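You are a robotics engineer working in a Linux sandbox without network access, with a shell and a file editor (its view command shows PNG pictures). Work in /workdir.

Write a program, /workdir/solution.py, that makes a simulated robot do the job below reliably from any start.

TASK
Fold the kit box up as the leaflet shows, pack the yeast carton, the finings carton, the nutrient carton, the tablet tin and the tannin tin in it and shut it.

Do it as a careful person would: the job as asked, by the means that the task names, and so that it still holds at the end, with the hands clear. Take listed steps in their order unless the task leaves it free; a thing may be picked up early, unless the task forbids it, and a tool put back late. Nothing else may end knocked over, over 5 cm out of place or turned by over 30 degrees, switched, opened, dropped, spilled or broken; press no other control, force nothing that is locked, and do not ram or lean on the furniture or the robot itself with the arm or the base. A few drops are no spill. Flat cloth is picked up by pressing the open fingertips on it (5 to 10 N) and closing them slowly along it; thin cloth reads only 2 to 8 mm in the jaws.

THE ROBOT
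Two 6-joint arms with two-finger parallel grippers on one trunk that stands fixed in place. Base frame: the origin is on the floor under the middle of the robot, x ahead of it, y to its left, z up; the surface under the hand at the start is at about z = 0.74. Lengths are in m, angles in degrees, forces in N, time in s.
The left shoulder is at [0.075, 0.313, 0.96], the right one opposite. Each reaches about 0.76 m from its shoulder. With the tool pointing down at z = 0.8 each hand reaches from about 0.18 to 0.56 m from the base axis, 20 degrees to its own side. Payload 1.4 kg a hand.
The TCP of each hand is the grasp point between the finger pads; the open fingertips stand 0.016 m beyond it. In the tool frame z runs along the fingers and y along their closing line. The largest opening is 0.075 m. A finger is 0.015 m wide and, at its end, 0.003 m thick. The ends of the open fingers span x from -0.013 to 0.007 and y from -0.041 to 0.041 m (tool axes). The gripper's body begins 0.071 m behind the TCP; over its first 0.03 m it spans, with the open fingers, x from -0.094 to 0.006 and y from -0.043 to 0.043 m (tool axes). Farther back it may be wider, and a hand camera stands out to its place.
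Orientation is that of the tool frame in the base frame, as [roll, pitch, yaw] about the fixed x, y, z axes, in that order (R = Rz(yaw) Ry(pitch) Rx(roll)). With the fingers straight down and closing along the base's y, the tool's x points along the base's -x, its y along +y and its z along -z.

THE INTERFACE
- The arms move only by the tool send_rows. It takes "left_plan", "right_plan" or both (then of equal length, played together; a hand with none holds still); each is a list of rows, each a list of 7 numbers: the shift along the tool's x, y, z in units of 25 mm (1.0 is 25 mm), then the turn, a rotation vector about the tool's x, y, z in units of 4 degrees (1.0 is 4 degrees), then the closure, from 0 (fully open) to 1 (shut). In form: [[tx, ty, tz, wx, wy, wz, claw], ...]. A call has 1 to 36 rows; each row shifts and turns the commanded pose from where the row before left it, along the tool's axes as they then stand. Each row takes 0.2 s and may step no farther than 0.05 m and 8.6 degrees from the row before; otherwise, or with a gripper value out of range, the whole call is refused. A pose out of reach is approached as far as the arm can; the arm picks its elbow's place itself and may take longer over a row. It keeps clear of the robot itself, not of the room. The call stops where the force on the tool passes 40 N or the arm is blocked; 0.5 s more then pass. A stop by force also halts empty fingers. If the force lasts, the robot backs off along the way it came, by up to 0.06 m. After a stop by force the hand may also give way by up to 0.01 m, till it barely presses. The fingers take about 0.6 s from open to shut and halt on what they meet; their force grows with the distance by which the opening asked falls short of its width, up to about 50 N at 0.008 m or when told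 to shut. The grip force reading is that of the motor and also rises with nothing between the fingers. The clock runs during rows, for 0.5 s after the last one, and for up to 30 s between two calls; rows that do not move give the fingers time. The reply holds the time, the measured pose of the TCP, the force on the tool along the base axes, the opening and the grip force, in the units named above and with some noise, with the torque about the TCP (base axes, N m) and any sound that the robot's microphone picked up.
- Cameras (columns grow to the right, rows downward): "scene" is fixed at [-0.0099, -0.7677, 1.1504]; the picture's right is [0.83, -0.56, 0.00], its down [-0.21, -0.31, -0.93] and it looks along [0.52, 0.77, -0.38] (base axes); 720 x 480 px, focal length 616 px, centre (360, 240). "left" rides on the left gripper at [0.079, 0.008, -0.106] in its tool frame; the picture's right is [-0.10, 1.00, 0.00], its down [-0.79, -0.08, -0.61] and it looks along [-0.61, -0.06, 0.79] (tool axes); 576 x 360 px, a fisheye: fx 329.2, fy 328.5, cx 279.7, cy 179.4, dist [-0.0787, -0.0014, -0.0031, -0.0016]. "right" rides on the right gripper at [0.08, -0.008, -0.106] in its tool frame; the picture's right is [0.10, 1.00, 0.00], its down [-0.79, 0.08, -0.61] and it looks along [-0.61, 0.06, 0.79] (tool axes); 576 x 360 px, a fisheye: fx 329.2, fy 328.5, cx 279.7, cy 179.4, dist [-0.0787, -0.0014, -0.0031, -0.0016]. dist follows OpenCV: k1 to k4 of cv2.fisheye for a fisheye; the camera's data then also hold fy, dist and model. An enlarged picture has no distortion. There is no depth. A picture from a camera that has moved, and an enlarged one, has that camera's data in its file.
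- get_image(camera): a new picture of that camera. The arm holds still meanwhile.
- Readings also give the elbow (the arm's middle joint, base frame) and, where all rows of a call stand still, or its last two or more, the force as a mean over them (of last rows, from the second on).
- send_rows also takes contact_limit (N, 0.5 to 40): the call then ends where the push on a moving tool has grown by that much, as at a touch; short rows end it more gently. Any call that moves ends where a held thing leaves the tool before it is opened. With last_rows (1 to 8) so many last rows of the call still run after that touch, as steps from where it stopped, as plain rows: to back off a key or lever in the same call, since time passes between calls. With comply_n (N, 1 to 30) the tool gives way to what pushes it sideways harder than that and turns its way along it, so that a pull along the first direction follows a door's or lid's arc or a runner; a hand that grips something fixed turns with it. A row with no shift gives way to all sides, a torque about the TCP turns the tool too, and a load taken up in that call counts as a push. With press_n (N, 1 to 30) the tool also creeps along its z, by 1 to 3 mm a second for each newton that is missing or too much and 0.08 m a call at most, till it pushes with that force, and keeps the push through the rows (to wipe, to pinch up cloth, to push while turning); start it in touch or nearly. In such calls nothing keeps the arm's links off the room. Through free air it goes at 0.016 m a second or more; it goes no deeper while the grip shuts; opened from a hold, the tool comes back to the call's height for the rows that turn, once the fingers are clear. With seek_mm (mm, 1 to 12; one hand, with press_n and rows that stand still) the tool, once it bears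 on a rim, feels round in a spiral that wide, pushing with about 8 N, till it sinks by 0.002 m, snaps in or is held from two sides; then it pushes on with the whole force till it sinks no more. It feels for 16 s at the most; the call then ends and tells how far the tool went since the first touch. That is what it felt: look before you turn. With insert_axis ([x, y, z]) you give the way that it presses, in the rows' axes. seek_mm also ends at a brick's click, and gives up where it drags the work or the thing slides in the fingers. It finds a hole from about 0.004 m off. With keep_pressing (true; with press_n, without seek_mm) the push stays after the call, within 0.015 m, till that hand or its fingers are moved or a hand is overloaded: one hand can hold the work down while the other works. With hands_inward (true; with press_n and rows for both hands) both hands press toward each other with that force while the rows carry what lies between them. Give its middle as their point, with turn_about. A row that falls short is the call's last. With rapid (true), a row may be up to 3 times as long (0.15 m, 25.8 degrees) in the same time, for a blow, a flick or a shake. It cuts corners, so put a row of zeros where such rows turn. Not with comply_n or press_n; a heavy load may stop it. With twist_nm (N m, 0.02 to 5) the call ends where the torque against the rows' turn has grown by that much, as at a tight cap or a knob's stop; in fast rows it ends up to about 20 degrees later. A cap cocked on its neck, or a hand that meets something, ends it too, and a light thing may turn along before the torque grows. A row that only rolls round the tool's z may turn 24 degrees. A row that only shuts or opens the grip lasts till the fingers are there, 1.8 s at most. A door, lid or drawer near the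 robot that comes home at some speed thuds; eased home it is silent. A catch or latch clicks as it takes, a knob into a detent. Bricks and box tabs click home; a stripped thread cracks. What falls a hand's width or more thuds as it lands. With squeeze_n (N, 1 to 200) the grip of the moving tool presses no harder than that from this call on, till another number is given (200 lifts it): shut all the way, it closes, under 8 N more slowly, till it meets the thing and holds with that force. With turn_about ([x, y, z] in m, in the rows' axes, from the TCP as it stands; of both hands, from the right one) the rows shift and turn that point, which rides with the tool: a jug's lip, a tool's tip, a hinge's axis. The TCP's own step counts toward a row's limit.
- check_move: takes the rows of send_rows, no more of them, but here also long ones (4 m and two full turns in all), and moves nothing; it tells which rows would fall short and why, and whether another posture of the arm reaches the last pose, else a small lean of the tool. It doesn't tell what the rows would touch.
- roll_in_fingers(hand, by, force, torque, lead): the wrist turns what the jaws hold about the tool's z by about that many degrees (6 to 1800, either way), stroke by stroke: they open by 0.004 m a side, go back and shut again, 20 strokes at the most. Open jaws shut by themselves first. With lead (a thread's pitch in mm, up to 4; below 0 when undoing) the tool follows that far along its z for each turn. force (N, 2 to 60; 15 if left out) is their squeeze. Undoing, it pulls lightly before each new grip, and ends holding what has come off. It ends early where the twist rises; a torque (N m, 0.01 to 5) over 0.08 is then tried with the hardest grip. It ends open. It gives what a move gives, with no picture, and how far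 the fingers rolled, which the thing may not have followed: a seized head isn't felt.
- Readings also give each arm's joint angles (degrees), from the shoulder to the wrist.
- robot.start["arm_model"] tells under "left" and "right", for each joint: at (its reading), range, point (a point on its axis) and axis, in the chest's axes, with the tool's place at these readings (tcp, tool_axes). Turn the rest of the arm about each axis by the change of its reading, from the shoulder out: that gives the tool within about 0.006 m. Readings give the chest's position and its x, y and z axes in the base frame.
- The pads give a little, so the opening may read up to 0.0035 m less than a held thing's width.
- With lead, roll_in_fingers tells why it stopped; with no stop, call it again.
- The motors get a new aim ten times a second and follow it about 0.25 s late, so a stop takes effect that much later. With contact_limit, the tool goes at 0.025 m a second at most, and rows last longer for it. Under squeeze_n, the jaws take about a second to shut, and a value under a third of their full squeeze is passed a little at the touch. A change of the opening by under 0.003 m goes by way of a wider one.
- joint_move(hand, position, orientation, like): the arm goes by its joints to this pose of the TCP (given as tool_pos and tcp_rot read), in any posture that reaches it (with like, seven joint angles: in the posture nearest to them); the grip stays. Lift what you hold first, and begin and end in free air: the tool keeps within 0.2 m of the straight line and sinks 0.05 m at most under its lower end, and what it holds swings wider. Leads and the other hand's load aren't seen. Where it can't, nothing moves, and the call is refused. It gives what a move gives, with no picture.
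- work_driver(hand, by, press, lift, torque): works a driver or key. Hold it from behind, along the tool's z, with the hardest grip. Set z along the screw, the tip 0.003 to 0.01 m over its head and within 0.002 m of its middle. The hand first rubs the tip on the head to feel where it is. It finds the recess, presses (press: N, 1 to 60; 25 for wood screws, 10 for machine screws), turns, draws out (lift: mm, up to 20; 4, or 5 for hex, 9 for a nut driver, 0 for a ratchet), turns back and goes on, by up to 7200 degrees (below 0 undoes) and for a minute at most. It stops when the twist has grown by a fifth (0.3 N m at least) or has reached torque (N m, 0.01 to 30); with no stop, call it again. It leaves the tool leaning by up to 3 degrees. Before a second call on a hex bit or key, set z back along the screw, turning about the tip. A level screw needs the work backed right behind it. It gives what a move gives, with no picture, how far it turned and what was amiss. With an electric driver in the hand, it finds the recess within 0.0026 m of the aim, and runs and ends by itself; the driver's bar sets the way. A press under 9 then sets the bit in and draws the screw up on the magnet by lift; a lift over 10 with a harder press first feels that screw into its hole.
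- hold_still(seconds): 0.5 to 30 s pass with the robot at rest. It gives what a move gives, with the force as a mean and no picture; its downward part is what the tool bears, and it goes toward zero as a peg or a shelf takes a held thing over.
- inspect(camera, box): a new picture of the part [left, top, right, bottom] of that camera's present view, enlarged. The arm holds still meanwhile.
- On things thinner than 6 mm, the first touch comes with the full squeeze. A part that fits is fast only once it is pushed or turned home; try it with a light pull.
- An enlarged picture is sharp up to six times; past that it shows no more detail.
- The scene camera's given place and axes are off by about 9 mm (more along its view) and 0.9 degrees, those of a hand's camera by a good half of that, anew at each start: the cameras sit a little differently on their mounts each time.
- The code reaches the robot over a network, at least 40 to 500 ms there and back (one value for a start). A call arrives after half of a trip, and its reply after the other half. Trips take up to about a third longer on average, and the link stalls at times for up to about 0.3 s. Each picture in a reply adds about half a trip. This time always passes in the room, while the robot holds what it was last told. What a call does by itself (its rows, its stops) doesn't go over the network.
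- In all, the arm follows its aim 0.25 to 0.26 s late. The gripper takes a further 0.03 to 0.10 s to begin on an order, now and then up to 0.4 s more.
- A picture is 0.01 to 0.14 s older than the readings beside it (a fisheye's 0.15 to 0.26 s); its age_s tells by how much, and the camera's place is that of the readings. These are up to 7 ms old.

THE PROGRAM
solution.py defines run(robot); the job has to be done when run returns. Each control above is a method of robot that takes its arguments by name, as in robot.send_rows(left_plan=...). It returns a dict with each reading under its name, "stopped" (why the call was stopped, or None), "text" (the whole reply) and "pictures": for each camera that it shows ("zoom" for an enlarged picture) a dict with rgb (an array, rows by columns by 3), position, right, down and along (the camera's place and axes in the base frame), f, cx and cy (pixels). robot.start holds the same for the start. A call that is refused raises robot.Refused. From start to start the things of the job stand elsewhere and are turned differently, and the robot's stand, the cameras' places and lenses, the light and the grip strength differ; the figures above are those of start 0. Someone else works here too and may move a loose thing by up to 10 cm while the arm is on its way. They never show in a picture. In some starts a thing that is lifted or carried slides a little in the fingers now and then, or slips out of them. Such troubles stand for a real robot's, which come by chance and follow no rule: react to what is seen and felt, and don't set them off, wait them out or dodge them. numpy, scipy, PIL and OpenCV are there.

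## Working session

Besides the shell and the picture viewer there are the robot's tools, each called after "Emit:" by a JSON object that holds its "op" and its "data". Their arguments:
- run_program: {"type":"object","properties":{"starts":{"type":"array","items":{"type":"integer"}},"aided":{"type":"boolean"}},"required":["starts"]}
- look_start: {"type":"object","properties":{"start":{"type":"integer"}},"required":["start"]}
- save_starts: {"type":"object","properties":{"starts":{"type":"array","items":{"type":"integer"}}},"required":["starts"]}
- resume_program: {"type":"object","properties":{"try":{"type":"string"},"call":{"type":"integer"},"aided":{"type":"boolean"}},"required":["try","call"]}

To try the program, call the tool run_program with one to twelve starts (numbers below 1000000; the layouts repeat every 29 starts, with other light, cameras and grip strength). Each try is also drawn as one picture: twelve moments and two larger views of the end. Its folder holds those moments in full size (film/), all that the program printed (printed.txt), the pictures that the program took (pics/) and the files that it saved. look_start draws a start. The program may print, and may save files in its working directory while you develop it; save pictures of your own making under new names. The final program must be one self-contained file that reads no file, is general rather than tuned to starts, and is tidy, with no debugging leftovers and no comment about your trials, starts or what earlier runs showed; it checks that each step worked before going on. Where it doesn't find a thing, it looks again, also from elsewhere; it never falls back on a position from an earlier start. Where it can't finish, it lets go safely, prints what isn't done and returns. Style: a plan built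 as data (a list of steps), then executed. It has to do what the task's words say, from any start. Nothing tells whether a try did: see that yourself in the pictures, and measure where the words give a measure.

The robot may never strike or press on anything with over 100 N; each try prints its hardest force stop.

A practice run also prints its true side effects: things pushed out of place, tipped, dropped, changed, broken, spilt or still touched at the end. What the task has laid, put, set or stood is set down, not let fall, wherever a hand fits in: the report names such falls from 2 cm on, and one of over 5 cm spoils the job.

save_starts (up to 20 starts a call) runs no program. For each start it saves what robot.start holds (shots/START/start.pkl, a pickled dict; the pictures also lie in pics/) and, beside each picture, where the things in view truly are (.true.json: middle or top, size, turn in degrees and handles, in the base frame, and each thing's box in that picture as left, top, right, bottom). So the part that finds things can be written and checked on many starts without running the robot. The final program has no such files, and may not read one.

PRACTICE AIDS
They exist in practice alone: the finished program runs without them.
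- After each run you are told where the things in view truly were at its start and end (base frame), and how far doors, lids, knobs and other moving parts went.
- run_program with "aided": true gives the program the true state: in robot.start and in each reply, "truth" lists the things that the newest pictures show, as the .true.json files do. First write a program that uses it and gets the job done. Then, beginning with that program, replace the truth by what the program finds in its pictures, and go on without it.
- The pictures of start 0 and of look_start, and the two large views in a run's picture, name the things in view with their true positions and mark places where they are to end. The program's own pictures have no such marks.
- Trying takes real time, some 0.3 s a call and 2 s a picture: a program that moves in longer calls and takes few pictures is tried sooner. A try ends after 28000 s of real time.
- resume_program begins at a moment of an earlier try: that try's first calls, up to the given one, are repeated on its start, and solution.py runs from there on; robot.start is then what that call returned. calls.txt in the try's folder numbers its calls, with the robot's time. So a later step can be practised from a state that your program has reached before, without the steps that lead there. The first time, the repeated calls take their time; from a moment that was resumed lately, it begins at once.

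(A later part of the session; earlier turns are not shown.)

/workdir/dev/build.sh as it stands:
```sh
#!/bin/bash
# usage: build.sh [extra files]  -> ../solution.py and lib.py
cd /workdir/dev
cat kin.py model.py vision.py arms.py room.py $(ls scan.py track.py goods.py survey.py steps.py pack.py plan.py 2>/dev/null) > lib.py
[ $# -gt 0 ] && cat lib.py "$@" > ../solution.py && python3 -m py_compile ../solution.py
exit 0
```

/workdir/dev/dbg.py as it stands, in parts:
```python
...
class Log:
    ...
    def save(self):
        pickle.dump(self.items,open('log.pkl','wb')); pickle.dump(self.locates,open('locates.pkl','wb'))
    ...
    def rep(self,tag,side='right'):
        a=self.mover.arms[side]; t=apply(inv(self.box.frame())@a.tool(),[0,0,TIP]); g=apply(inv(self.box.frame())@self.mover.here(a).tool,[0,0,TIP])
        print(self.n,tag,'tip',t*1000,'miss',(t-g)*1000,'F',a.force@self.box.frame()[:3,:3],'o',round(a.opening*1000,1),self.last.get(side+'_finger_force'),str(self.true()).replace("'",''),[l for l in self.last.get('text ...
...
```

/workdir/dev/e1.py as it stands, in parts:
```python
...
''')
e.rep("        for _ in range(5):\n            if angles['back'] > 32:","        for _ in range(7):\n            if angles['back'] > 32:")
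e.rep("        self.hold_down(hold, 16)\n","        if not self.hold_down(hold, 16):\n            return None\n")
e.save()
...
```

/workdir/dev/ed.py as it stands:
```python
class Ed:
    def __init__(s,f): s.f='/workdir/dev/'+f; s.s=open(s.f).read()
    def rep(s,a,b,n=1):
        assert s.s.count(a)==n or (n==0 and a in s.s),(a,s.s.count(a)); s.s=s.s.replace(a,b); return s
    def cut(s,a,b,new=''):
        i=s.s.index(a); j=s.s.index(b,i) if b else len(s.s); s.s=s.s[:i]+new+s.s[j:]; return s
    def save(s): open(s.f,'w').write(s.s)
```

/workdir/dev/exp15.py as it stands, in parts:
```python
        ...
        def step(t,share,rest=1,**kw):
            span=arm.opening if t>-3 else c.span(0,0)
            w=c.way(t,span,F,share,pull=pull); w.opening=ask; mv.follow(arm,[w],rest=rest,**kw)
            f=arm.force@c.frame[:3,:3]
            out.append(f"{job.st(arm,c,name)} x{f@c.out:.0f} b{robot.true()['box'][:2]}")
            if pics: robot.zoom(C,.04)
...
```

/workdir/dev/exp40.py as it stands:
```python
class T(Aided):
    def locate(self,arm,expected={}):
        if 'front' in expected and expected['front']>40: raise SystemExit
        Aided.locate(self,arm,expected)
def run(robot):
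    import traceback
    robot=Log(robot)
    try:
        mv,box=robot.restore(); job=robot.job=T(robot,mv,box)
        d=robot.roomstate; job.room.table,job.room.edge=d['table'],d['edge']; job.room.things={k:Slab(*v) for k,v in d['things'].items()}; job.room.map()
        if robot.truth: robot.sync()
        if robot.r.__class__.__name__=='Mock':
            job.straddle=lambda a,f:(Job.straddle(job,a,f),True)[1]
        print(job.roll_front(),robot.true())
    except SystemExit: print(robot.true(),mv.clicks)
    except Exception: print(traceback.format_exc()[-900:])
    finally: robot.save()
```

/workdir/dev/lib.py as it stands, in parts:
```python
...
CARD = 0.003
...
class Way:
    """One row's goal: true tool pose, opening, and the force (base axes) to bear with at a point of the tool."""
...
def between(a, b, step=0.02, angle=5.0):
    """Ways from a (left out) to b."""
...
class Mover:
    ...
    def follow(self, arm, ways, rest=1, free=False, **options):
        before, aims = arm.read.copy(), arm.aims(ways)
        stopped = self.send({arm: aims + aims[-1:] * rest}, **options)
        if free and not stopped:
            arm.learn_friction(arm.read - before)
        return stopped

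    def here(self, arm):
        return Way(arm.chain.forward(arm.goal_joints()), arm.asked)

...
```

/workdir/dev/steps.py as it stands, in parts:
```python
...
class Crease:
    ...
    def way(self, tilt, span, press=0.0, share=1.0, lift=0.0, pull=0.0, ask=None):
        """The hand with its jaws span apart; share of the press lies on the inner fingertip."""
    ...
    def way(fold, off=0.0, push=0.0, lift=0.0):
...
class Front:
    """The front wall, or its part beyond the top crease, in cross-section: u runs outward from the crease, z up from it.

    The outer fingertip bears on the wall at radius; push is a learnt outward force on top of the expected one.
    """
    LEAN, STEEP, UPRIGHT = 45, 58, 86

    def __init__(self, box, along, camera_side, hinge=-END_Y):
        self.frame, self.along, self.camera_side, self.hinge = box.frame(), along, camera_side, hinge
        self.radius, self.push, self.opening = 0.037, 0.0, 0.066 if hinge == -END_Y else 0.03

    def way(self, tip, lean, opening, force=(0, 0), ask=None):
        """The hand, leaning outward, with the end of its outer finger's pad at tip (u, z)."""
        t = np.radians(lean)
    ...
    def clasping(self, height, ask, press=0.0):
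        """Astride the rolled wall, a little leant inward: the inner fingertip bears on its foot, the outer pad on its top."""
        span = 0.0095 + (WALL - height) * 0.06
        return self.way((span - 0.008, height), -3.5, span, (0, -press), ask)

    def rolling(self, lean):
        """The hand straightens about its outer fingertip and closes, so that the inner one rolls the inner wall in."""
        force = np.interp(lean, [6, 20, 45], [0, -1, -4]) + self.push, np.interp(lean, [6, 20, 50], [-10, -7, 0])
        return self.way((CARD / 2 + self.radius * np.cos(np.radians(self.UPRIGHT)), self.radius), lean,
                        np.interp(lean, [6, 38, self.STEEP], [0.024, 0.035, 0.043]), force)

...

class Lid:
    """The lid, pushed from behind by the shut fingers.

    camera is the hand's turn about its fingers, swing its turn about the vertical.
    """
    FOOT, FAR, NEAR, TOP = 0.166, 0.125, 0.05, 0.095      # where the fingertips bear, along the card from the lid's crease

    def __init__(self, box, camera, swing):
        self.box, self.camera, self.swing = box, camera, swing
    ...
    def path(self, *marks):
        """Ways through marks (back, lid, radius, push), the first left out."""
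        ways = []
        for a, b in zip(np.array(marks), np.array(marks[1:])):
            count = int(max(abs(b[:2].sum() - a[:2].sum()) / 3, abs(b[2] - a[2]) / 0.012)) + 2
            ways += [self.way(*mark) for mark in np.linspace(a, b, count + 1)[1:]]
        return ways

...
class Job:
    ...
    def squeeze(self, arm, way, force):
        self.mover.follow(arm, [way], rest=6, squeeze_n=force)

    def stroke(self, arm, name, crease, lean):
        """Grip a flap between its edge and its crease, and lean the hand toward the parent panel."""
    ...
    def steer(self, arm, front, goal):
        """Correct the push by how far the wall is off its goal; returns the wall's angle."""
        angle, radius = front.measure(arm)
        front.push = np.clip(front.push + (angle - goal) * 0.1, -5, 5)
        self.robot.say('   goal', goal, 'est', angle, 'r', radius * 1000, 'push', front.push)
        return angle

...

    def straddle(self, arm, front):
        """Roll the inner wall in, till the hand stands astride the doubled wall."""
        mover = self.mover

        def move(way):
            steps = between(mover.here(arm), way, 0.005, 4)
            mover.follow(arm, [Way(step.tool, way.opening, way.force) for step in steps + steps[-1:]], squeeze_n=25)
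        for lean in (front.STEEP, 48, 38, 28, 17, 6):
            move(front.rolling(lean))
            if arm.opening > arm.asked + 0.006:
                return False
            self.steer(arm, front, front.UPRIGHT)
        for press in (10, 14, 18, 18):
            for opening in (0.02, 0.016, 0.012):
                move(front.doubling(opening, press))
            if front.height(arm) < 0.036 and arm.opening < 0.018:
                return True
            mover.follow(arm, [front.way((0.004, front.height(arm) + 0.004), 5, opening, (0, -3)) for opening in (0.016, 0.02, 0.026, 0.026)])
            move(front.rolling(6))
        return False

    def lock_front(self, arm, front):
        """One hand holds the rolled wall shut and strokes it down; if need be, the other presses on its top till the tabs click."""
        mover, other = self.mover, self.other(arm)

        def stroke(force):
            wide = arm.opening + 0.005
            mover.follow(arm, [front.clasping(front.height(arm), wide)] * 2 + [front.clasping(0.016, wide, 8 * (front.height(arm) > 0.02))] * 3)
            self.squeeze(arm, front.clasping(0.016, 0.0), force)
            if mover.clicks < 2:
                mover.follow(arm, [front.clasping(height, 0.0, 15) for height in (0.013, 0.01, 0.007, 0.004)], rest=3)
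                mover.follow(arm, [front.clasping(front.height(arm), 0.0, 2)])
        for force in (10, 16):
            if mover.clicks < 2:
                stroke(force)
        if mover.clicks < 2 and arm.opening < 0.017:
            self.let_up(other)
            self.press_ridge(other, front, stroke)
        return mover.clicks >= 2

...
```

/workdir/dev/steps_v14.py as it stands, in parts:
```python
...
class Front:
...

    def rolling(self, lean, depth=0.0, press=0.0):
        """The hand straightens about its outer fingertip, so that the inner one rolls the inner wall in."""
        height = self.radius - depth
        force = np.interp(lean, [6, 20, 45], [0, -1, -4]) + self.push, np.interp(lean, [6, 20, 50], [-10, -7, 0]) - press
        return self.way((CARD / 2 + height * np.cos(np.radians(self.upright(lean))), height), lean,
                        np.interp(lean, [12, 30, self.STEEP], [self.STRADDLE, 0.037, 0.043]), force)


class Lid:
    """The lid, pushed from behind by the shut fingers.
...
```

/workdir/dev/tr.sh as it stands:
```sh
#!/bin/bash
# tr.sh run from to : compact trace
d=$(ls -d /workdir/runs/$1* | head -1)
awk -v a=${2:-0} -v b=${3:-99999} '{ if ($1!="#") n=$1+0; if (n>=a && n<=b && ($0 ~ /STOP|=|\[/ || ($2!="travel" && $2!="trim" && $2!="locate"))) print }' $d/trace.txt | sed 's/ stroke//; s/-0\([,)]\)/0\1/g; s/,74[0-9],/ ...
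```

```bash
cd /workdir/dev; cat > /tmp/p.py <<'EOF'
import sys; sys.path.insert(0,'/workdir/dev')
from ed import Ed
e=Ed('steps.py')
e.rep("LEAN, STEEP, UPRIGHT = 45, 58, 86","LEAN, STEEP, UPRIGHT = 45, 58, 84")
e.cut("    def rolling(self","class Lid:",'''    def rolling(self, lean, depth=0.0, press=0.0):
        """The hand straightens about its outer fingertip, so that the inner one rolls the inner wall in."""
        height = self.radius - depth
        force = np.interp(lean, [6, 20, 48, self.STEEP], [0, 0, -2.5, -4]) + self.push, np.interp(lean, [6, 20, 50], [-10, -7, 0]) - press
        return self.way((CARD / 2 + height * np.cos(np.radians(self.UPRIGHT)), height), lean,
                        np.interp(lean, [20, 38, self.STEEP], [0.034, 0.037, 0.043]), force)


''')
e.cut("    def straddle(self","    def lock_front",'''    def straddle(self, arm, front):
        """Roll the inner wall in, till the hand stands astride the doubled wall."""
        mover = self.mover

        def move(way):
            steps = between(mover.here(arm), way, 0.005, 4)
            mover.follow(arm, [Way(step.tool, way.opening, way.force) for step in steps + steps[-1:]], squeeze_n=25)
        for lean in (front.STEEP, 48, 38, 28, 17, 6):
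            move(front.rolling(lean))
            if arm.opening > arm.asked + 0.006:
                return False
            self.steer(arm, front, front.UPRIGHT)
        for _ in range(4):
            for press in (0, 3, 6):
                move(front.rolling(5, front.radius - 0.02, press))
                self.steer(arm, front, front.UPRIGHT + 3)
                if front.height(arm) < 0.026:
                    return True
            for opening in (0.029, 0.025, 0.021, 0.017):
                self.squeeze(arm, front.way((0.002, front.height(arm)), 2, opening, (front.push / 3, -10)), 45)
                if front.height(arm) < 0.029:
                    return True
            front.push /= 2
            mover.follow(arm, [front.way((0.008, front.height(arm) + 0.003), 5, opening) for opening in (0.017, 0.017, 0.028, 0.034)])
        return False

''')
e.rep("wide = arm.opening + 0.005\n","wide = min(arm.opening + 0.005, 0.026)\n")
e.save()
EOF
python3 /tmp/p.py; ./build.sh dbg.py state.py exp40.py;  STOPS=1 python3 mock.py runs/075_start20 337 | tail -2
```

```text
{'box': (339, -61, 742, -171.0, 0), 'side+': 66.8, 'back ear+': 61.0, 'front ear+': 67.8, 'front': 20.9, 'top': 5.2, 'inner': 53.9, 'back ear-': 75.4, 'side-': 75.2, 'front ear-': 75.6} 0
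mock calls 52
```

Emit:
{"op": "resume_program", "data": {"try": "075_start20", "call": 337, "aided": true}}

```text
start 20: the program ran to its end; ended at 904 s after 48 calls; force stops 1, the hardest at 40 N; side effects: none; picture: runs/078_start20/film.png
truly, at the start (base frame, m): kit box middle [0.399, -0.064, 0.741], turned 160.0 degrees; yeast carton middle [0.507, 0.345, 0.754], turned -15.0 degrees; kit box inside top [0.398, -0.066, 0.743], turned 160.0 degrees; finings carton middle [0.53, 0.264, 0.755], turned -15.0 degrees; nutrient carton middle [0.471, 0.205, 0.755], turned -15.0 degrees; tablet tin middle [0.598, 0.321, 0.755], turned -15.0 degrees; tannin tin middle [0.562, 0.181, 0.755], turned -15.0 degrees; kit box right side middle [0.28, -0.021, 0.741], turned to 0.0 degrees (shut 90.0, open 0.0); kit box right back ear middle [0.245, -0.121, 0.741], turned to 0.0 degrees (shut 90.0, open 0.0); kit box right front ear middle [0.317, 0.08, 0.741], turned to -0.0 degrees (shut 90.0, open 0.0); kit box back wall middle [0.363, -0.164, 0.741], turned to -0.0 degrees (shut 90.0, open 0.0); kit box front wall middle [0.435, 0.036, 0.741], turned to -0.0 degrees (shut 90.0, open 0.0); kit box right lid wing middle [0.219, -0.223, 0.741], turned to 0.0 degrees (shut 90.0, open 0.0); kit box wall top middle [0.444, 0.062, 0.741], turned to -0.0 degrees (shut 90.0, open 0.0); kit box inner wall middle [0.453, 0.088, 0.741], turned to -0.0 degrees (shut 90.0, open 0.0); kit box lid middle [0.329, -0.259, 0.741], turned to -0.0 degrees (shut 90.0, open 0.0)
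truly, at the end (base frame, m): kit box middle [0.342, -0.077, 0.741], turned -170.0 degrees; yeast carton middle [0.507, 0.345, 0.754], turned -15.0 degrees; kit box inside top [0.342, -0.079, 0.743], turned -170.0 degrees; finings carton middle [0.53, 0.264, 0.755], turned -15.0 degrees; nutrient carton middle [0.471, 0.205, 0.755], turned -15.0 degrees; tablet tin middle [0.598, 0.321, 0.755], turned -15.0 degrees; tannin tin middle [0.562, 0.181, 0.755], turned -15.0 degrees; kit box inner wall middle [0.325, 0.021, 0.805], turned to 70.2 degrees (shut 90.0, open 0.0); kit box wall top middle [0.323, 0.034, 0.784], turned to 5.1 degrees (shut 90.0, open 0.0); kit box front wall middle [0.326, 0.018, 0.761], turned to 52.8 degrees (shut 90.0, open 0.0); kit box left front ear middle [0.404, 0.017, 0.77], turned to 80.5 degrees (shut 90.0, open 0.0); kit box right front ear middle [0.247, -0.006, 0.773], turned to 75.2 degrees (shut 90.0, open 0.0); kit box left side middle [0.446, -0.06, 0.766], turned to 80.7 degrees (shut 90.0, open 0.0); kit box right side middle [0.235, -0.095, 0.765], turned to 73.1 degrees (shut 90.0, open 0.0); kit box left back ear middle [0.434, -0.148, 0.77], turned to 75.3 degrees (shut 90.0, open 0.0); kit box right back ear middle [0.273, -0.182, 0.772], turned to 60.8 degrees (shut 90.0, open 0.0)
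truly, parts that move: kit box right side turns from 90 (shut) to 0 (open) degrees: 0 at the start, 0 to 84.1 on the way, 73.1 at the end; kit box right back ear turns from 90 (shut) to 0 (open) degrees: 0 at the start, 0 to 61 on the way, 60.8 at the end; kit box right front ear turns from 90 (shut) to 0 (open) degrees: -0 at the start, -0 to 117.2 on the way, 75.2 at the end; kit box back wall turns from 90 (shut) to 0 (open) degrees: -0 at the start, -0 to 1.4 on the way, 0 at the end; kit box front wall turns from 90 (shut) to 0 (open) degrees: -0 at the start, -0 to 93 on the way, 52.8 at the end; kit box right lid wing turns from 90 (shut) to 0 (open) degrees: 0 at the start, 0 to 0 on the way, 0 at the end; kit box wall top turns from 90 (shut) to 0 (open) degrees: -0 at the start, -0 to 14.3 on the way, 5.1 at the end; kit box inner wall turns from 90 (shut) to 0 (open) degrees: -0 at the start, -0 to 118.1 on the way, 70.2 at the end
  STOP 381 row 2 (right hand): the force on the tool passed its limit at 40 N 
{'box': (342, -77, 741, -170.0, 0), 'side+': 73.1, 'back ear+': 60.8, 'front ear+': 75.2, 'front': 52.8, 'top': 5.1, 'inner': 70.2, 'back ear-': 75.3, 'side-': 80.7, 'front ear-': 80.5} 0
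```

```bash
cd /workdir/dev; ./tr.sh 078_start20 348 490 150 | grep -v "sight\| view\|goal" | sed 's/ play//; s/ m([^)]*)//' | head -150
```

```text
348 L(-1,-69,66) z(0,58) F(1,-7,0) o66.3 g1 fe+=88 front=83 fe-=87
349 L(0,-73,57) z(0,58) F(-1,-2,1) o43.1 g1 fe+=91 front=85
350 L(-1,-69,55) z(0,49) F(1,-2,0) o40.1 g0 fe+=100 front=90 inner=58 fe-=93
351 L(-1,-69,54) z(0,40) F(1,-3,4) o37.1 g1 side+=69 fe+=106 front=92 inner=62 fe-=97
352 L(-1,-68,57) z(0,30) F(1,-5,11) o34.9 g1 fe+=109 top=8 inner=66 fe-=98
353 L(-1,-68,59) z(0,19) F(1,-4,15) o33.9 g2 side+=72 fe+=111 inner=68
354 L(-1,-68,61) z(1,7) F(1,-3,20) o33.6 g0 fe+=113 top=10 inner=70 fe-=100
355 L(0,-68,58) z(2,6) F(2,-6,28) o33.7 g0 side+=75 fe+=115 top=12 inner=71 fe-=102
356 L(0,-68,55) z(2,6) F(1,-4,29) o33.8 g0 inner=74
357 L(0,-68,54) z(2,6) F(1,-5,31) o33.8 g0 side+=77 fe+=117 inner=75
358 L(-1,-68,58) z(0,2) F(2,-1,6) o28.8 g0 fe+=114 front=91 top=10 inner=80 fe-=92
359 L(-2,-72,58) z(0,1) F(0,2,8) o25.6 g1 fe+=106 front=86 inner=86 fe-=89
360 L(-1,-73,58) z(-1,1) F(-1,3,11) o21.5 g6 side+=79
361 L(-2,-75,58) z(-1,1) F(-1,3,11) o17.8 g6 fe+=104 inner=88
362 L(0,-77,65) z(0,4) F(1,-4,1) o33.7 g0 side+=76 fe+=88 front=83 top=7 inner=77
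363 L(0,-67,54) z(0,6) F(-1,-5,27) o33.7 g0 side+=79 fe+=102 front=93 top=11 inner=81 fe-=103
364 L(1,-69,50) z(1,6) F(-1,-4,29) o33.7 g0 inner=83
365 L(1,-69,49) z(1,6) F(-1,-5,30) o33.9 g0 side+=81 top=12 inner=85
366 L(-1,-66,53) z(-1,3) F(2,-1,6) o29.8 g7 fe+=100 top=8 inner=92 fe-=100
367 L(-1,-69,52) z(-1,2) F(0,1,8) o26.6 g8 front=91 inner=96
368 L(-1,-72,51) z(-1,2) F(1,3,8) o21.9 g4 fe+=90 front=89 top=10 inner=102 fe-=90
369 L(-1,-74,51) z(-1,2) F(-1,3,11) o18.4 g8 inner=105
370 L(0,-71,60) z(0,6) F(1,-3,1) o34.3 g0 side+=78 top=8 inner=80
371 L(-1,-69,46) z(0,6) F(-1,-5,23) o34.3 g0 side+=81 fe+=91 front=91 top=14 inner=101 fe-=92
372 L(0,-62,3) z(0,5) F(-1,0,16) o41.9 g19 box=338,-59,-171,0 side+=83 fe+=90 top=12 inner=114 fe-=90
373 L(0,-65,5) z(0,-1) F(0,2,-5) o39.1 g22 inner=117
374 L(0,-64,5) z(0,-1) F(0,2,-5) o39.2 g12
375 L(-2,-63,5) z(0,-1) F(-1,1,20) o39.3 g12 top=11
376 L(-1,-63,4) z(0,-1) F(0,1,8) o39.3 g12
377 L(-1,-65,4) z(0,-2) F(0,2,-5) o39.2 g11
378 L(-1,-65,5) z(0,-2) F(0,3,-7) o38.8 g16 front=89
379 L(-2,-64,5) z(-1,-1) F(-1,1,19) o38.8 g16
380 L(-2,-64,4) z(0,-1) F(0,0,7) o38.8 g16
381 L(1,-63,5) z(0,0) F(2,-2,0) o43.4 g3 box=338,-57,-170,1 front=85 top=7 inner=106 STOP row 2 (right hand): the force on the to
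382 R(8,38,3) z(1,-29) F(0,0,0) o0.0 g0 box=341,-70,-170,0 side+=74 fe+=81 front=65 top=4 inner=71 fe-=84 STOP row 2 (left hand): th
383 L(1,-85,6) z(0,-1) F(0,-1,0) o60.1 g0 R(8,51,78) m(2,1,3) z(0,-29) F(0,-1,-1) o0.0 g0 box=342,-77,-170,0 fe+=77 front=57 fe-=82
384 L(-2,-93,86) z(0,0) F(1,0,-1) o60.1 g0 fe+=75 front=53
385 R(109,417,181) z(0,0) F(-1,0,-1) o0.0 g0 side-=81
```

```bash
cd /workdir/dev; cat > /tmp/p.py <<'EOF'
import sys; sys.path.insert(0,'/workdir/dev')
from ed import Ed
e=Ed('steps.py')
e.rep("np.interp(lean, [20, 38, self.STEEP], [0.034, 0.037, 0.043]), force)","0.028 if depth else np.interp(lean, [20, 38, self.STEEP], [0.033, 0.037, 0.043]), force)")
e.rep("for opening in (0.029, 0.025, 0.021, 0.017):","for opening in (0.024, 0.02, 0.016):")
e.rep("for opening in (0.017, 0.017, 0.028, 0.034)])","for opening in (0.016, 0.016, 0.024, 0.028)])")
e.rep("""            wide = min(arm.opening + 0.005, 0.026)
            mover.follow(arm, [front.clasping(front.height(arm), wide)] * 2 + [front.clasping(0.016, wide, 8 * (front.height(arm) > 0.02))] * 3)
            self.squeeze(arm, front.clasping(0.016, 0.0), force)
            if mover.clicks < 2:
                mover.follow(arm, [front.clasping(height, 0.0, 15) for height in (0.013, 0.01, 0.007, 0.004)], rest=3)
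                mover.follow(arm, [front.clasping(front.height(arm), 0.0, 2)])
        for force in (10, 16):
""","""            wide, top = arm.opening + 0.004 * (arm.asked < arm.opening - 0.002), 0.016 if arm.opening < 0.02 else 0.022
            mover.follow(arm, [front.clasping(front.height(arm), wide)] * 2 + [front.clasping(top, wide, 8 * (front.height(arm) > top))] * 3)
            self.squeeze(arm, front.clasping(top, 0.0), force)
            if mover.clicks < 2:
                mover.follow(arm, [front.clasping(height, 0.0, 15) for height in np.linspace(top, 0.004, 5)[1:]], rest=3)
                mover.follow(arm, [front.clasping(front.height(arm), 0.0, 2)])
        for force in (10, 16, 12):
""")
e.save()
EOF
python3 /tmp/p.py; ./build.sh dbg.py state.py exp40.py;  STOPS=1 python3 mock.py runs/075_start20 337 | tail -2
```

```text
{'box': (339, -61, 742, -171.0, 0), 'side+': 66.8, 'back ear+': 61.0, 'front ear+': 67.8, 'front': 20.9, 'top': 5.2, 'inner': 53.9, 'back ear-': 75.4, 'side-': 75.2, 'front ear-': 75.6} 0
mock calls 56
```

Emit:
{"op": "resume_program", "data": {"try": "075_start20", "call": 337, "aided": true}}

```text
start 20: the program ran to its end; ended at 923 s after 56 calls; force stops 0; side effects: none; picture: runs/079_start20/film.png
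truly, at the start (base frame, m): kit box middle [0.399, -0.064, 0.741], turned 160.0 degrees; yeast carton middle [0.507, 0.345, 0.754], turned -15.0 degrees; kit box inside top [0.398, -0.066, 0.743], turned 160.0 degrees; finings carton middle [0.53, 0.264, 0.755], turned -15.0 degrees; nutrient carton middle [0.471, 0.205, 0.755], turned -15.0 degrees; tablet tin middle [0.598, 0.321, 0.755], turned -15.0 degrees; tannin tin middle [0.562, 0.181, 0.755], turned -15.0 degrees; kit box right side middle [0.28, -0.021, 0.741], turned to 0.0 degrees (shut 90.0, open 0.0); kit box right back ear middle [0.245, -0.121, 0.741], turned to 0.0 degrees (shut 90.0, open 0.0); kit box right front ear middle [0.317, 0.08, 0.741], turned to -0.0 degrees (shut 90.0, open 0.0); kit box back wall middle [0.363, -0.164, 0.741], turned to -0.0 degrees (shut 90.0, open 0.0); kit box front wall middle [0.435, 0.036, 0.741], turned to -0.0 degrees (shut 90.0, open 0.0); kit box right lid wing middle [0.219, -0.223, 0.741], turned to 0.0 degrees (shut 90.0, open 0.0); kit box wall top middle [0.444, 0.062, 0.741], turned to -0.0 degrees (shut 90.0, open 0.0); kit box inner wall middle [0.453, 0.088, 0.741], turned to -0.0 degrees (shut 90.0, open 0.0); kit box lid middle [0.329, -0.259, 0.741], turned to -0.0 degrees (shut 90.0, open 0.0)
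truly, at the end (base frame, m): kit box middle [0.34, -0.068, 0.742], turned -171.0 degrees; yeast carton middle [0.507, 0.345, 0.754], turned -15.0 degrees; kit box inside top [0.34, -0.069, 0.743], turned -171.0 degrees; finings carton middle [0.53, 0.264, 0.755], turned -15.0 degrees; nutrient carton middle [0.471, 0.205, 0.755], turned -15.0 degrees; tablet tin middle [0.598, 0.321, 0.755], turned -15.0 degrees; tannin tin middle [0.562, 0.181, 0.755], turned -15.0 degrees; kit box inner wall middle [0.325, 0.024, 0.8], turned to 74.6 degrees (shut 90.0, open 0.0); kit box wall top middle [0.322, 0.043, 0.784], turned to 18.9 degrees (shut 90.0, open 0.0); kit box front wall middle [0.325, 0.028, 0.761], turned to 53.0 degrees (shut 90.0, open 0.0); kit box right front ear middle [0.246, 0.004, 0.773], turned to 75.2 degrees (shut 90.0, open 0.0); kit box left front ear middle [0.403, 0.027, 0.77], turned to 80.5 degrees (shut 90.0, open 0.0); kit box left side middle [0.444, -0.051, 0.766], turned to 80.7 degrees (shut 90.0, open 0.0); kit box right side middle [0.233, -0.085, 0.765], turned to 73.1 degrees (shut 90.0, open 0.0); kit box left back ear middle [0.432, -0.139, 0.77], turned to 75.3 degrees (shut 90.0, open 0.0); kit box right back ear middle [0.27, -0.171, 0.772], turned to 60.9 degrees (shut 90.0, open 0.0)
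truly, parts that move: kit box right side turns from 90 (shut) to 0 (open) degrees: 0 at the start, 0 to 87.3 on the way, 73.1 at the end; kit box right back ear turns from 90 (shut) to 0 (open) degrees: 0 at the start, 0 to 61 on the way, 60.9 at the end; kit box right front ear turns from 90 (shut) to 0 (open) degrees: -0 at the start, -0 to 117.2 on the way, 75.2 at the end; kit box back wall turns from 90 (shut) to 0 (open) degrees: -0 at the start, -0 to 1 on the way, -0 at the end; kit box front wall turns from 90 (shut) to 0 (open) degrees: -0 at the start, -0 to 93.1 on the way, 53 at the end; kit box right lid wing turns from 90 (shut) to 0 (open) degrees: 0 at the start, 0 to 0 on the way, 0 at the end; kit box wall top turns from 90 (shut) to 0 (open) degrees: -0 at the start, -0 to 38.5 on the way, 18.9 at the end; kit box inner wall turns from 90 (shut) to 0 (open) degrees: -0 at the start, -0 to 126 on the way, 74.6 at the end
{'box': (340, -68, 742, -171.0, 0), 'side+': 73.1, 'back ear+': 60.9, 'front ear+': 75.2, 'front': 53.0, 'top': 18.9, 'inner': 74.6, 'back ear-': 75.3, 'side-': 80.7, 'front ear-': 80.5} 0
```

```bash
cd /workdir/dev; ./tr.sh 079_start20 355 490 150 | grep -v "sight\| view\|goal" | sed 's/ play//; s/ m([^)]*)//' | head -150
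```

```text
355 L(1,-66,57) z(1,7) F(2,-3,28) o27.8 g2 side+=74 fe+=115 top=12 inner=72 fe-=102
356 L(1,-67,55) z(1,7) F(1,-2,29) o28.4 g3 inner=74
357 L(2,-67,54) z(2,7) F(1,-3,32) o28.5 g4 side+=77 fe+=117 inner=76
358 L(0,-70,59) z(0,2) F(2,-1,8) o24.3 g0 fe+=113 front=90 top=10 inner=81 fe-=90
359 L(0,-73,59) z(0,2) F(1,1,9) o20.9 g4 fe+=110 front=87 inner=82
360 L(0,-79,58) z(0,1) F(-1,2,11) o16.4 g5 side+=79 fe+=100 front=82 inner=89 fe-=88
361 L(1,-84,62) z(0,4) F(1,-3,1) o27.6 g0 side+=76 fe+=88 inner=79
362 L(1,-75,53) z(1,6) F(-1,-5,28) o27.6 g0 side+=80 fe+=102 front=92 top=12 inner=84 fe-=97
363 L(2,-76,51) z(1,5) F(0,-5,30) o27.5 g0 inner=86
364 L(2,-77,50) z(1,5) F(-1,-6,32) o27.5 g0 side+=82 top=13 inner=88
365 L(0,-73,54) z(0,2) F(2,-2,7) o23.5 g0 fe+=92 inner=92 fe-=95
366 L(0,-73,54) z(0,1) F(0,2,7) o20.0 g2 side+=80 fe+=89 front=89 inner=95 fe-=89
367 L(0,-74,53) z(-1,1) F(0,3,11) o17.3 g8 top=11 inner=100
368 L(1,-76,59) z(1,5) F(1,-3,2) o27.7 g0 side+=79 top=9 inner=79
369 L(0,-75,53) z(1,5) F(-1,-6,28) o27.6 g0 fe+=92 front=91 top=13 inner=95 fe-=93
370 L(1,-73,48) z(1,6) F(-1,-5,28) o27.7 g0 side+=82 top=16 inner=101
371 L(1,-69,41) z(1,7) F(0,-4,27) o28.4 g2 top=19 inner=105 fe-=91
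372 L(1,-70,38) z(-1,2) F(2,-2,6) o25.0 g12 side+=84 fe+=90 front=90 inner=114 fe-=90
373 L(0,-72,38) z(-1,2) F(0,0,11) o21.1 g15 inner=120
374 L(0,-74,38) z(-1,2) F(0,2,11) o17.1 g11 side+=86 top=22 inner=126
375 L(1,-71,43) z(1,6) F(2,-2,0) o28.4 g3 side+=84 front=88 top=14 inner=108
376 L(0,-68,32) z(1,6) F(1,-4,15) o28.3 g4 fe+=91 front=90 top=22 inner=116 fe-=91
377 L(-1,-68,25) z(1,6) F(0,-2,15) o28.4 g4 side+=85 top=27
378 L(0,-69,21) z(0,-1) F(1,-1,8) o28.5 g2 top=29 inner=120
379 L(1,-71,18) z(0,-2) F(2,-1,0) o25.3 g6 inner=125
380 L(-1,-71,5) z(-1,-2) F(0,0,19) o21.8 g10 side+=87 top=37
381 L(-1,-72,4) z(0,-3) F(0,-1,8) o21.8 g11
382 L(0,-71,9) z(-1,-3) F(-1,2,-3) o27.3 g7 top=27
383 L(-1,-73,9) z(-1,-3) F(-1,1,0) o24.8 g10 top=31
384 L(-3,-73,5) z(-1,-3) F(0,0,19) o20.8 g13 top=38
385 L(-2,-74,4) z(-1,-3) F(0,-1,5) o20.7 g13
386 L(-1,-73,8) z(-1,-4) F(0,1,-2) o24.7 g3 top=33
387 L(-1,-73,8) z(-1,-4) F(-1,1,-5) o23.6 g8
388 L(-3,-73,5) z(-1,-3) F(-1,1,20) o22.3 g9 top=36
389 L(-2,-74,4) z(-1,-4) F(0,0,4) o21.9 g10
390 L(-1,-71,2) z(0,1) F(-1,3,0) o60.7 g1 side+=74 fe+=81 front=65 top=19 inner=75 fe-=84
391 R(6,67,78) z(0,-28) F(-1,-1,-1) o0.0 g0 side-=81
392 L(2,-83,86) z(1,0) F(0,1,-2) o60.6 g0 box=340,-68,-171,0 fe+=75 front=53 fe-=80
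393 R(103,427,186) z(0,1) F(0,0,-2) o0.0 g0
```

```bash
cd /workdir/dev; cat > /tmp/p.py <<'EOF'
import sys; sys.path.insert(0,'/workdir/dev')
from ed import Ed
e=Ed('steps.py')
e.rep("""        for force in (10, 16, 12):
            if mover.clicks < 2:
                stroke(force)
""","""        for force in (12, 22, 50, 50):
            if mover.clicks < 2 and (force < 50 or arm.opening > 0.0125):
                stroke(force)
""")
e.save()
EOF
python3 /tmp/p.py; ./build.sh dbg.py state.py exp40.py;  STOPS=1 python3 mock.py runs/075_start20 337 | tail -2
```

```text
{'box': (339, -61, 742, -171.0, 0), 'side+': 66.8, 'back ear+': 61.0, 'front ear+': 67.8, 'front': 20.9, 'top': 5.2, 'inner': 53.9, 'back ear-': 75.4, 'side-': 75.2, 'front ear-': 75.6} 0
mock calls 52
```

Emit:
{"op": "resume_program", "data": {"try": "075_start20", "call": 337, "aided": true}}

```text
start 20: the program ran to its end; ended at 910 s after 48 calls; force stops 0; side effects: none; picture: runs/080_start20/film.png
truly, at the start (base frame, m): kit box middle [0.399, -0.064, 0.741], turned 160.0 degrees; yeast carton middle [0.507, 0.345, 0.754], turned -15.0 degrees; kit box inside top [0.398, -0.066, 0.743], turned 160.0 degrees; finings carton middle [0.53, 0.264, 0.755], turned -15.0 degrees; nutrient carton middle [0.471, 0.205, 0.755], turned -15.0 degrees; tablet tin middle [0.598, 0.321, 0.755], turned -15.0 degrees; tannin tin middle [0.562, 0.181, 0.755], turned -15.0 degrees; kit box right side middle [0.28, -0.021, 0.741], turned to 0.0 degrees (shut 90.0, open 0.0); kit box right back ear middle [0.245, -0.121, 0.741], turned to 0.0 degrees (shut 90.0, open 0.0); kit box right front ear middle [0.317, 0.08, 0.741], turned to -0.0 degrees (shut 90.0, open 0.0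); kit box back wall middle [0.363, -0.164, 0.741], turned to -0.0 degrees (shut 90.0, open 0.0); kit box front wall middle [0.435, 0.036, 0.741], turned to -0.0 degrees (shut 90.0, open 0.0); kit box right lid wing middle [0.219, -0.223, 0.741], turned to 0.0 degrees (shut 90.0, open 0.0); kit box wall top middle [0.444, 0.062, 0.741], turned to -0.0 degrees (shut 90.0, open 0.0); kit box inner wall middle [0.453, 0.088, 0.741], turned to -0.0 degrees (shut 90.0, open 0.0); kit box lid middle [0.329, -0.259, 0.741], turned to -0.0 degrees (shut 90.0, open 0.0)
truly, at the end (base frame, m): kit box middle [0.339, -0.062, 0.741], turned -171.0 degrees; yeast carton middle [0.507, 0.345, 0.754], turned -15.0 degrees; kit box inside top [0.339, -0.064, 0.743], turned -171.0 degrees; finings carton middle [0.53, 0.264, 0.755], turned -15.0 degrees; nutrient carton middle [0.471, 0.205, 0.755], turned -15.0 degrees; tablet tin middle [0.598, 0.321, 0.755], turned -15.0 degrees; tannin tin middle [0.562, 0.181, 0.755], turned -15.0 degrees; kit box inner wall middle [0.323, 0.034, 0.804], turned to 71.7 degrees (shut 90.0, open 0.0); kit box wall top middle [0.321, 0.049, 0.784], turned to 9.8 degrees (shut 90.0, open 0.0); kit box front wall middle [0.324, 0.033, 0.761], turned to 52.8 degrees (shut 90.0, open 0.0); kit box left front ear middle [0.402, 0.032, 0.77], turned to 80.6 degrees (shut 90.0, open 0.0); kit box right front ear middle [0.245, 0.009, 0.773], turned to 75.2 degrees (shut 90.0, open 0.0); kit box left side middle [0.443, -0.046, 0.766], turned to 80.8 degrees (shut 90.0, open 0.0); kit box right side middle [0.232, -0.08, 0.765], turned to 73.2 degrees (shut 90.0, open 0.0); kit box left back ear middle [0.431, -0.134, 0.77], turned to 75.3 degrees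 (shut 90.0, open 0.0); kit box right back ear middle [0.269, -0.167, 0.772], turned to 60.9 degrees (shut 90.0, open 0.0)
truly, parts that move: kit box right side turns from 90 (shut) to 0 (open) degrees: 0 at the start, 0 to 86.1 on the way, 73.2 at the end; kit box right back ear turns from 90 (shut) to 0 (open) degrees: 0 at the start, 0 to 61 on the way, 60.9 at the end; kit box right front ear turns from 90 (shut) to 0 (open) degrees: -0 at the start, -0 to 117.2 on the way, 75.2 at the end; kit box back wall turns from 90 (shut) to 0 (open) degrees: -0 at the start, -0 to 0.5 on the way, 0 at the end; kit box front wall turns from 90 (shut) to 0 (open) degrees: -0 at the start, -0 to 93 on the way, 52.8 at the end; kit box right lid wing turns from 90 (shut) to 0 (open) degrees: 0 at the start, 0 to 0 on the way, 0 at the end; kit box wall top turns from 90 (shut) to 0 (open) degrees: -0 at the start, -0 to 23.3 on the way, 9.8 at the end; kit box inner wall turns from 90 (shut) to 0 (open) degrees: -0 at the start, -0 to 125 on the way, 71.7 at the end
{'box': (339, -62, 741, -171.0, 0), 'side+': 73.2, 'back ear+': 60.9, 'front ear+': 75.2, 'front': 52.8, 'top': 9.8, 'inner': 71.7, 'back ear-': 75.3, 'side-': 80.8, 'front ear-': 80.6} 0
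```

```bash
cd /workdir/dev; ./tr.sh 080_start20 377 490 150 | grep -v "sight\| view\|goal" | sed 's/ play//; s/ m([^)]*)//' | head -150
```

```text
377 L(0,-69,41) z(1,7) F(0,-3,27) o28.1 g3 side+=83 top=19 inner=106 fe-=91
378 L(0,-70,38) z(0,3) F(1,-1,8) o25.1 g6 side+=84 fe+=90 front=89 inner=114 fe-=90
379 L(-1,-72,38) z(0,3) F(0,0,10) o21.4 g10 top=21 inner=119
380 L(-1,-73,37) z(0,2) F(-1,2,11) o17.1 g15 side+=86 top=23 inner=125
381 L(0,-71,41) z(1,7) F(1,-1,2) o28.3 g0 side+=84 front=88 top=15 inner=110
382 L(0,-75,46) z(0,1) F(2,-2,2) o59.8 g0 side+=83 front=85 inner=100
383 R(4,67,79) z(0,-28) F(0,0,-2) o0.0 g0
384 L(0,-80,85) z(1,-1) F(0,-2,-2) o59.8 g0 side+=73 fe+=75 front=53 top=10 inner=72 fe-=81
385 R(104,434,186) z(0,1) F(0,0,-2) o0.0 g0 side-=81
```

```bash
cd /workdir/dev; cat > /tmp/p.py <<'EOF'
import sys; sys.path.insert(0,'/workdir/dev')
from ed import Ed
e=Ed('steps.py')
e.rep("if front.height(arm) < 0.029:","if front.height(arm) < 0.046 - opening / 2:")
e.rep("""        for _ in range(4):
            for press in (0, 3, 6):""","""        for _ in range(5):
            for press in (0, 3, 6):""")
e.save()
EOF
python3 /tmp/p.py; ./build.sh dbg.py state.py exp40.py
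```

```text
(no output)
```

Emit:
{"op": "resume_program", "data": {"try": "075_start20", "call": 337, "aided": true}}

```text
start 20: the program ran to its end; ended at 1014 s after 108 calls; force stops 0; side effects: kit box inner is still touched; picture: runs/081_start20/film.png
truly, at the start (base frame, m): kit box middle [0.399, -0.064, 0.741], turned 160.0 degrees; yeast carton middle [0.507, 0.345, 0.754], turned -15.0 degrees; kit box inside top [0.398, -0.066, 0.743], turned 160.0 degrees; finings carton middle [0.53, 0.264, 0.755], turned -15.0 degrees; nutrient carton middle [0.471, 0.205, 0.755], turned -15.0 degrees; tablet tin middle [0.598, 0.321, 0.755], turned -15.0 degrees; tannin tin middle [0.562, 0.181, 0.755], turned -15.0 degrees; kit box right side middle [0.28, -0.021, 0.741], turned to 0.0 degrees (shut 90.0, open 0.0); kit box right back ear middle [0.245, -0.121, 0.741], turned to 0.0 degrees (shut 90.0, open 0.0); kit box right front ear middle [0.317, 0.08, 0.741], turned to -0.0 degrees (shut 90.0, open 0.0); kit box back wall middle [0.363, -0.164, 0.741], turned to -0.0 degrees (shut 90.0, open 0.0); kit box front wall middle [0.435, 0.036, 0.741], turned to -0.0 degrees (shut 90.0, open 0.0); kit box right lid wing middle [0.219, -0.223, 0.741], turned to 0.0 degrees (shut 90.0, open 0.0); kit box wall top middle [0.444, 0.062, 0.741], turned to -0.0 degrees (shut 90.0, open 0.0); kit box inner wall middle [0.453, 0.088, 0.741], turned to -0.0 degrees (shut 90.0, open 0.0); kit box lid middle [0.329, -0.259, 0.741], turned to -0.0 degrees (shut 90.0, open 0.0)
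truly, at the end (base frame, m): kit box middle [0.328, -0.073, 0.741], turned -175.0 degrees; yeast carton middle [0.507, 0.345, 0.754], turned -15.0 degrees; kit box inside top [0.328, -0.075, 0.743], turned -175.0 degrees; finings carton middle [0.53, 0.264, 0.755], turned -15.0 degrees; nutrient carton middle [0.471, 0.205, 0.755], turned -15.0 degrees; tablet tin middle [0.598, 0.321, 0.755], turned -15.0 degrees; tannin tin middle [0.562, 0.181, 0.755], turned -15.0 degrees; kit box inner wall middle [0.317, 0.042, 0.811], turned to 30.7 degrees (shut 90.0, open 0.0); kit box wall top middle [0.317, 0.039, 0.784], turned to 3.4 degrees (shut 90.0, open 0.0); kit box front wall middle [0.319, 0.023, 0.761], turned to 53.6 degrees (shut 90.0, open 0.0); kit box left front ear middle [0.399, 0.018, 0.772], turned to 77.5 degrees (shut 90.0, open 0.0); kit box right front ear middle [0.238, 0.005, 0.773], turned to 75.1 degrees (shut 90.0, open 0.0); kit box left side middle [0.435, -0.063, 0.765], turned to 75.9 degrees (shut 90.0, open 0.0); kit box right side middle [0.219, -0.083, 0.765], turned to 72.4 degrees (shut 90.0, open 0.0); kit box left back ear middle [0.417, -0.151, 0.772], turned to 74.7 degrees (shut 90.0, open 0.0); kit box right back ear middle [0.25, -0.172, 0.772], turned to 60.4 degrees (shut 90.0, open 0.0)
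truly, parts that move: kit box right side turns from 90 (shut) to 0 (open) degrees: 0 at the start, 0 to 92 on the way, 72.4 at the end; kit box right back ear turns from 90 (shut) to 0 (open) degrees: 0 at the start, 0 to 61 on the way, 60.4 at the end; kit box right front ear turns from 90 (shut) to 0 (open) degrees: -0 at the start, -0 to 116.8 on the way, 75.1 at the end; kit box back wall turns from 90 (shut) to 0 (open) degrees: -0 at the start, -0 to 1.8 on the way, 0 at the end; kit box front wall turns from 90 (shut) to 0 (open) degrees: -0 at the start, -0 to 94.4 on the way, 53.6 at the end; kit box right lid wing turns from 90 (shut) to 0 (open) degrees: 0 at the start, 0 to 0 on the way, 0 at the end; kit box wall top turns from 90 (shut) to 0 (open) degrees: -0 at the start, -2.4 to 19.3 on the way, 3.4 at the end; kit box inner wall turns from 90 (shut) to 0 (open) degrees: -0 at the start, -0 to 121.9 on the way, 30.7 at the end
{'box': (328, -73, 741, -175.0, 0), 'side+': 72.4, 'back ear+': 60.4, 'front ear+': 75.1, 'front': 53.6, 'top': 3.4, 'inner': 30.7, 'back ear-': 74.7, 'side-': 75.9, 'front ear-': 77.5} 0
```

```bash
cd /workdir/dev; ./tr.sh 081_start20 368 490 150 | grep -v "sight\| view\|goal" | sed 's/ play//; s/ m([^)]*)//' | head -150
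```

```text
368 L(0,-73,56) z(1,6) F(-1,-4,27) o27.9 g0 side+=79 fe+=101 front=92 top=11 inner=82 fe-=104
369 L(1,-75,52) z(1,6) F(-1,-4,28) o27.9 g0 inner=83
370 L(1,-75,51) z(1,6) F(-1,-5,31) o27.9 g0 side+=81 top=13 inner=85
371 L(-1,-71,55) z(-1,3) F(2,-2,7) o24.6 g0 inner=88 fe-=101
372 L(-2,-73,54) z(-1,2) F(0,1,9) o21.0 g6 fe+=95 front=89 top=10 inner=93 fe-=89
373 L(-1,-74,54) z(-1,2) F(-1,2,10) o16.8 g5 fe+=89 inner=99
374 L(0,-78,59) z(0,5) F(1,-4,2) o28.2 g0 side+=78 inner=79
375 L(-1,-76,53) z(0,5) F(-2,-6,26) o28.3 g0 side+=81 fe+=92 front=91 top=13 inner=97 fe-=93
376 L(-1,-70,47) z(1,7) F(-1,-5,27) o28.0 g0 top=16 inner=102
377 L(-2,-66,28) z(0,7) F(-1,-1,21) o35.3 g18 side+=84 fe+=90 front=90 top=19 inner=114 fe-=90
378 L(-1,-65,13) z(-1,0) F(1,2,5) o41.2 g15 front=88 top=9 inner=116
379 L(-1,-65,12) z(-1,-1) F(1,1,-3) o40.8 g14
380 L(-2,-65,5) z(-1,-1) F(1,1,17) o37.7 g10 side+=86 top=13 inner=118
381 L(-1,-66,4) z(-1,-1) F(1,0,6) o37.7 g9
382 L(-1,-67,10) z(-1,-2) F(0,3,-1) o42.2 g6 front=85 top=7 inner=113
383 L(-1,-67,11) z(-1,-2) F(-1,2,0) o42.0 g20 top=6 inner=114
384 L(-2,-65,5) z(-2,-1) F(0,2,17) o38.3 g18 front=87 inner=122
385 L(-2,-66,4) z(-1,-1) F(2,0,7) o38.3 g18
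386 L(-1,-69,9) z(-1,-2) F(0,1,-5) o43.5 g12 box=339,-61,-171,2 side+=84 back=2 front=82 inner=107
387 L(-1,-69,9) z(-1,-2) F(0,1,-5) o42.9 g42 top=4 inner=109
388 L(-3,-69,6) z(-1,-2) F(0,3,18) o42.7 g41 box=338,-61,-171,0 inner=111 back=0
389 L(-2,-70,5) z(-1,-3) F(1,2,1) o42.6 g41
390 L(5,-81,16) z(0,-5) F(0,-1,-2) o46.6 g0 side+=74 fe+=83 front=71 top=7 inner=71 fe-=86
391 L(5,-81,27) z(0,-5) F(3,-2,-2) o2.0 g57 fe+=103 front=94 top=-2 inner=9 fe-=118
392 L(5,-82,28) z(0,-5) F(1,-1,28) o2.3 g57
393 L(4,-81,27) z(0,-5) F(1,1,-1) o2.3 g57
394 R(4,66,79) z(0,-28) F(-1,-1,-1) o0.0 g0 side+=72 fe-=116
# ridge [0.11] -0.14 0.04
395 R(74,-36,91) z(13,-37) F(1,1,0) o0.0 g0 side-=78 fe-=114
396 R(86,-71,62) z(15,-35) F(2,5,2) o0.0 g0 box=340,-60,-171,0 fe-=112
397 R(84,-71,62) z(15,-35) F(3,5,2) o0.0 g0 box=340,-58,-172,0
398 R(83,-71,63) z(14,-36) F(1,5,-2) o0.0 g0
399 reseat joint_move
400 R(86,-71,60) z(15,-36) F(1,6,10) o0.0 g0 box=341,-56,-173,0 fe+=102
401 R(87,-72,60) z(15,-36) F(0,7,24) o0.0 g0 fe-=108
402 L(0,-85,25) z(-3,-5) F(2,-3,17) o7.4 g3 box=340,-60,-173,0 side+=74 fe+=88 front=87 top=2 inner=18 fe-=89
403 L(0,-83,25) z(-3,-5) F(3,-3,10) o4.1 g12 fe+=90 front=90 inner=12 fe-=90
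404 L(-1,-83,27) z(-3,-5) F(3,-4,28) o4.2 g12
405 L(1,-84,25) z(-2,-5) F(4,-5,-2) o4.2 g12
406 R(70,-74,71) z(12,-36) F(0,2,-2) o0.0 g0 box=337,-58,-172,1
407 R(73,-72,74) z(13,-38) F(-1,-1,0) o0.0 g0
408 R(74,-72,74) z(13,-37) F(2,1,1) o0.0 g0 inner=11
409 R(71,-73,70) z(13,-38) F(0,1,1) o0.0 g0
410 R(65,-75,57) z(11,-37) F(-1,1,7) o0.0 g0 box=339,-58,-172,1 side+=80
411 R(77,-50,11) z(11,-27) F(0,0,9) o0.0 g0 box=340,-60,-172,1 side+=82
412 L(2,-86,26) z(-1,-6) F(0,-2,14) o8.1 g5 box=340,-61,-172,0 side+=76 fe+=88 front=84 inner=22 fe-=88
413 L(2,-81,26) z(-2,-5) F(3,-2,10) o2.5 g14 fe+=102 front=93 top=-2 inner=10 fe-=104
414 L(1,-81,28) z(-2,-5) F(2,-1,27) o2.5 g14
415 L(3,-81,25) z(-2,-5) F(1,-1,-2) o2.8 g14
416 R(67,-73,68) z(11,-35) F(0,1,-1) o0.0 g0 fe+=93 front=91 fe-=94 top=0
417 R(70,-75,61) z(12,-35) F(1,4,2) o0.0 g0 box=338,-59,-172,0
418 R(70,-74,63) z(13,-35) F(-2,4,-2) o0.0 g0 box=335,-56,-173,1
419 R(71,-74,63) z(13,-35) F(0,4,0) o0.0 g0
420 R(72,-74,60) z(13,-37) F(-2,4,8) o0.0 g0 box=336,-51,-174,0 top=2
421 R(70,-76,56) z(13,-37) F(-2,5,20) o0.0 g0 side+=79 fe+=91 fe-=91
422 L(-6,-84,27) z(-1,-7) F(0,-2,14) o9.6 g2 box=327,-54,-173,1 side+=92 front=88 inner=20 fe-=89
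423 L(-5,-83,27) z(-1,-7) F(1,-2,11) o5.3 g13 front=90 inner=14
424 L(-6,-84,28) z(-1,-7) F(2,-3,29) o5.3 g12
425 L(-3,-83,26) z(-1,-7) F(4,-4,-3) o5.3 g12
426 R(63,-76,64) z(13,-36) F(-1,3,-6) o0.0 g0 box=325,-54,-172,1 side+=78
427 R(59,-71,76) z(12,-39) F(-2,-1,-1) o0.0 g0 box=329,-57,-171,1 inner=12
428 R(66,-69,72) z(13,-38) F(0,0,1) o0.0 g0
429 R(64,-69,69) z(12,-38) F(-1,-1,1) o0.0 g0
430 R(70,-55,34) z(12,-32) F(0,0,1) o0.0 g0 box=332,-58,-171,1 side+=76 fe+=102 front=93 top=-2 inner=9 fe-=102
431 R(60,-67,67) z(10,-36) F(0,0,-1) o0.0 g0 fe+=99 fe-=99
432 R(66,-73,64) z(12,-35) F(2,3,1) o0.0 g0 fe+=95 front=92 fe-=96
433 R(67,-73,63) z(13,-36) F(1,3,0) o0.0 g0
434 R(70,-72,65) z(14,-36) F(0,4,0) o0.0 g0
435 R(71,-74,60) z(14,-38) F(-1,4,9) o0.0 g0 box=332,-56,-173,1 fe+=90 top=1 fe-=90
436 R(60,-74,46) z(12,-37) F(-3,3,18) o0.0 g0 box=331,-56,-173,0 side+=92 top=3
437 L(-6,-84,27) z(-1,-7) F(0,-1,17) o8.4 g2 front=88 inner=16
438 L(-6,-83,26) z(-1,-6) F(2,-1,10) o4.7 g6 front=90 top=2 inner=13
439 L(-7,-83,28) z(-2,-6) F(1,-2,28) o4.7 g7
440 L(-5,-83,26) z(-1,-6) F(2,-2,-1) o4.7 g7
441 R(66,-74,67) z(13,-37) F(0,1,-1) o0.0 g0 box=329,-56,-172,1 side+=79
442 L(-5,-88,27) z(1,0) F(-2,2,0) o60.0 g0 box=326,-71,-175,0 side+=73 fe+=76 front=54 inner=27 side-=76 fe-=78
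443 R(54,-73,147) z(15,-39) F(0,-1,-2) o0.0 g0
444 L(-5,-89,86) z(1,0) F(1,0,-2) o60.0 g0 box=328,-73,-175,0 top=3 inner=31
445 R(56,434,180) z(-1,0) F(0,0,-2) o0.0 g0
```

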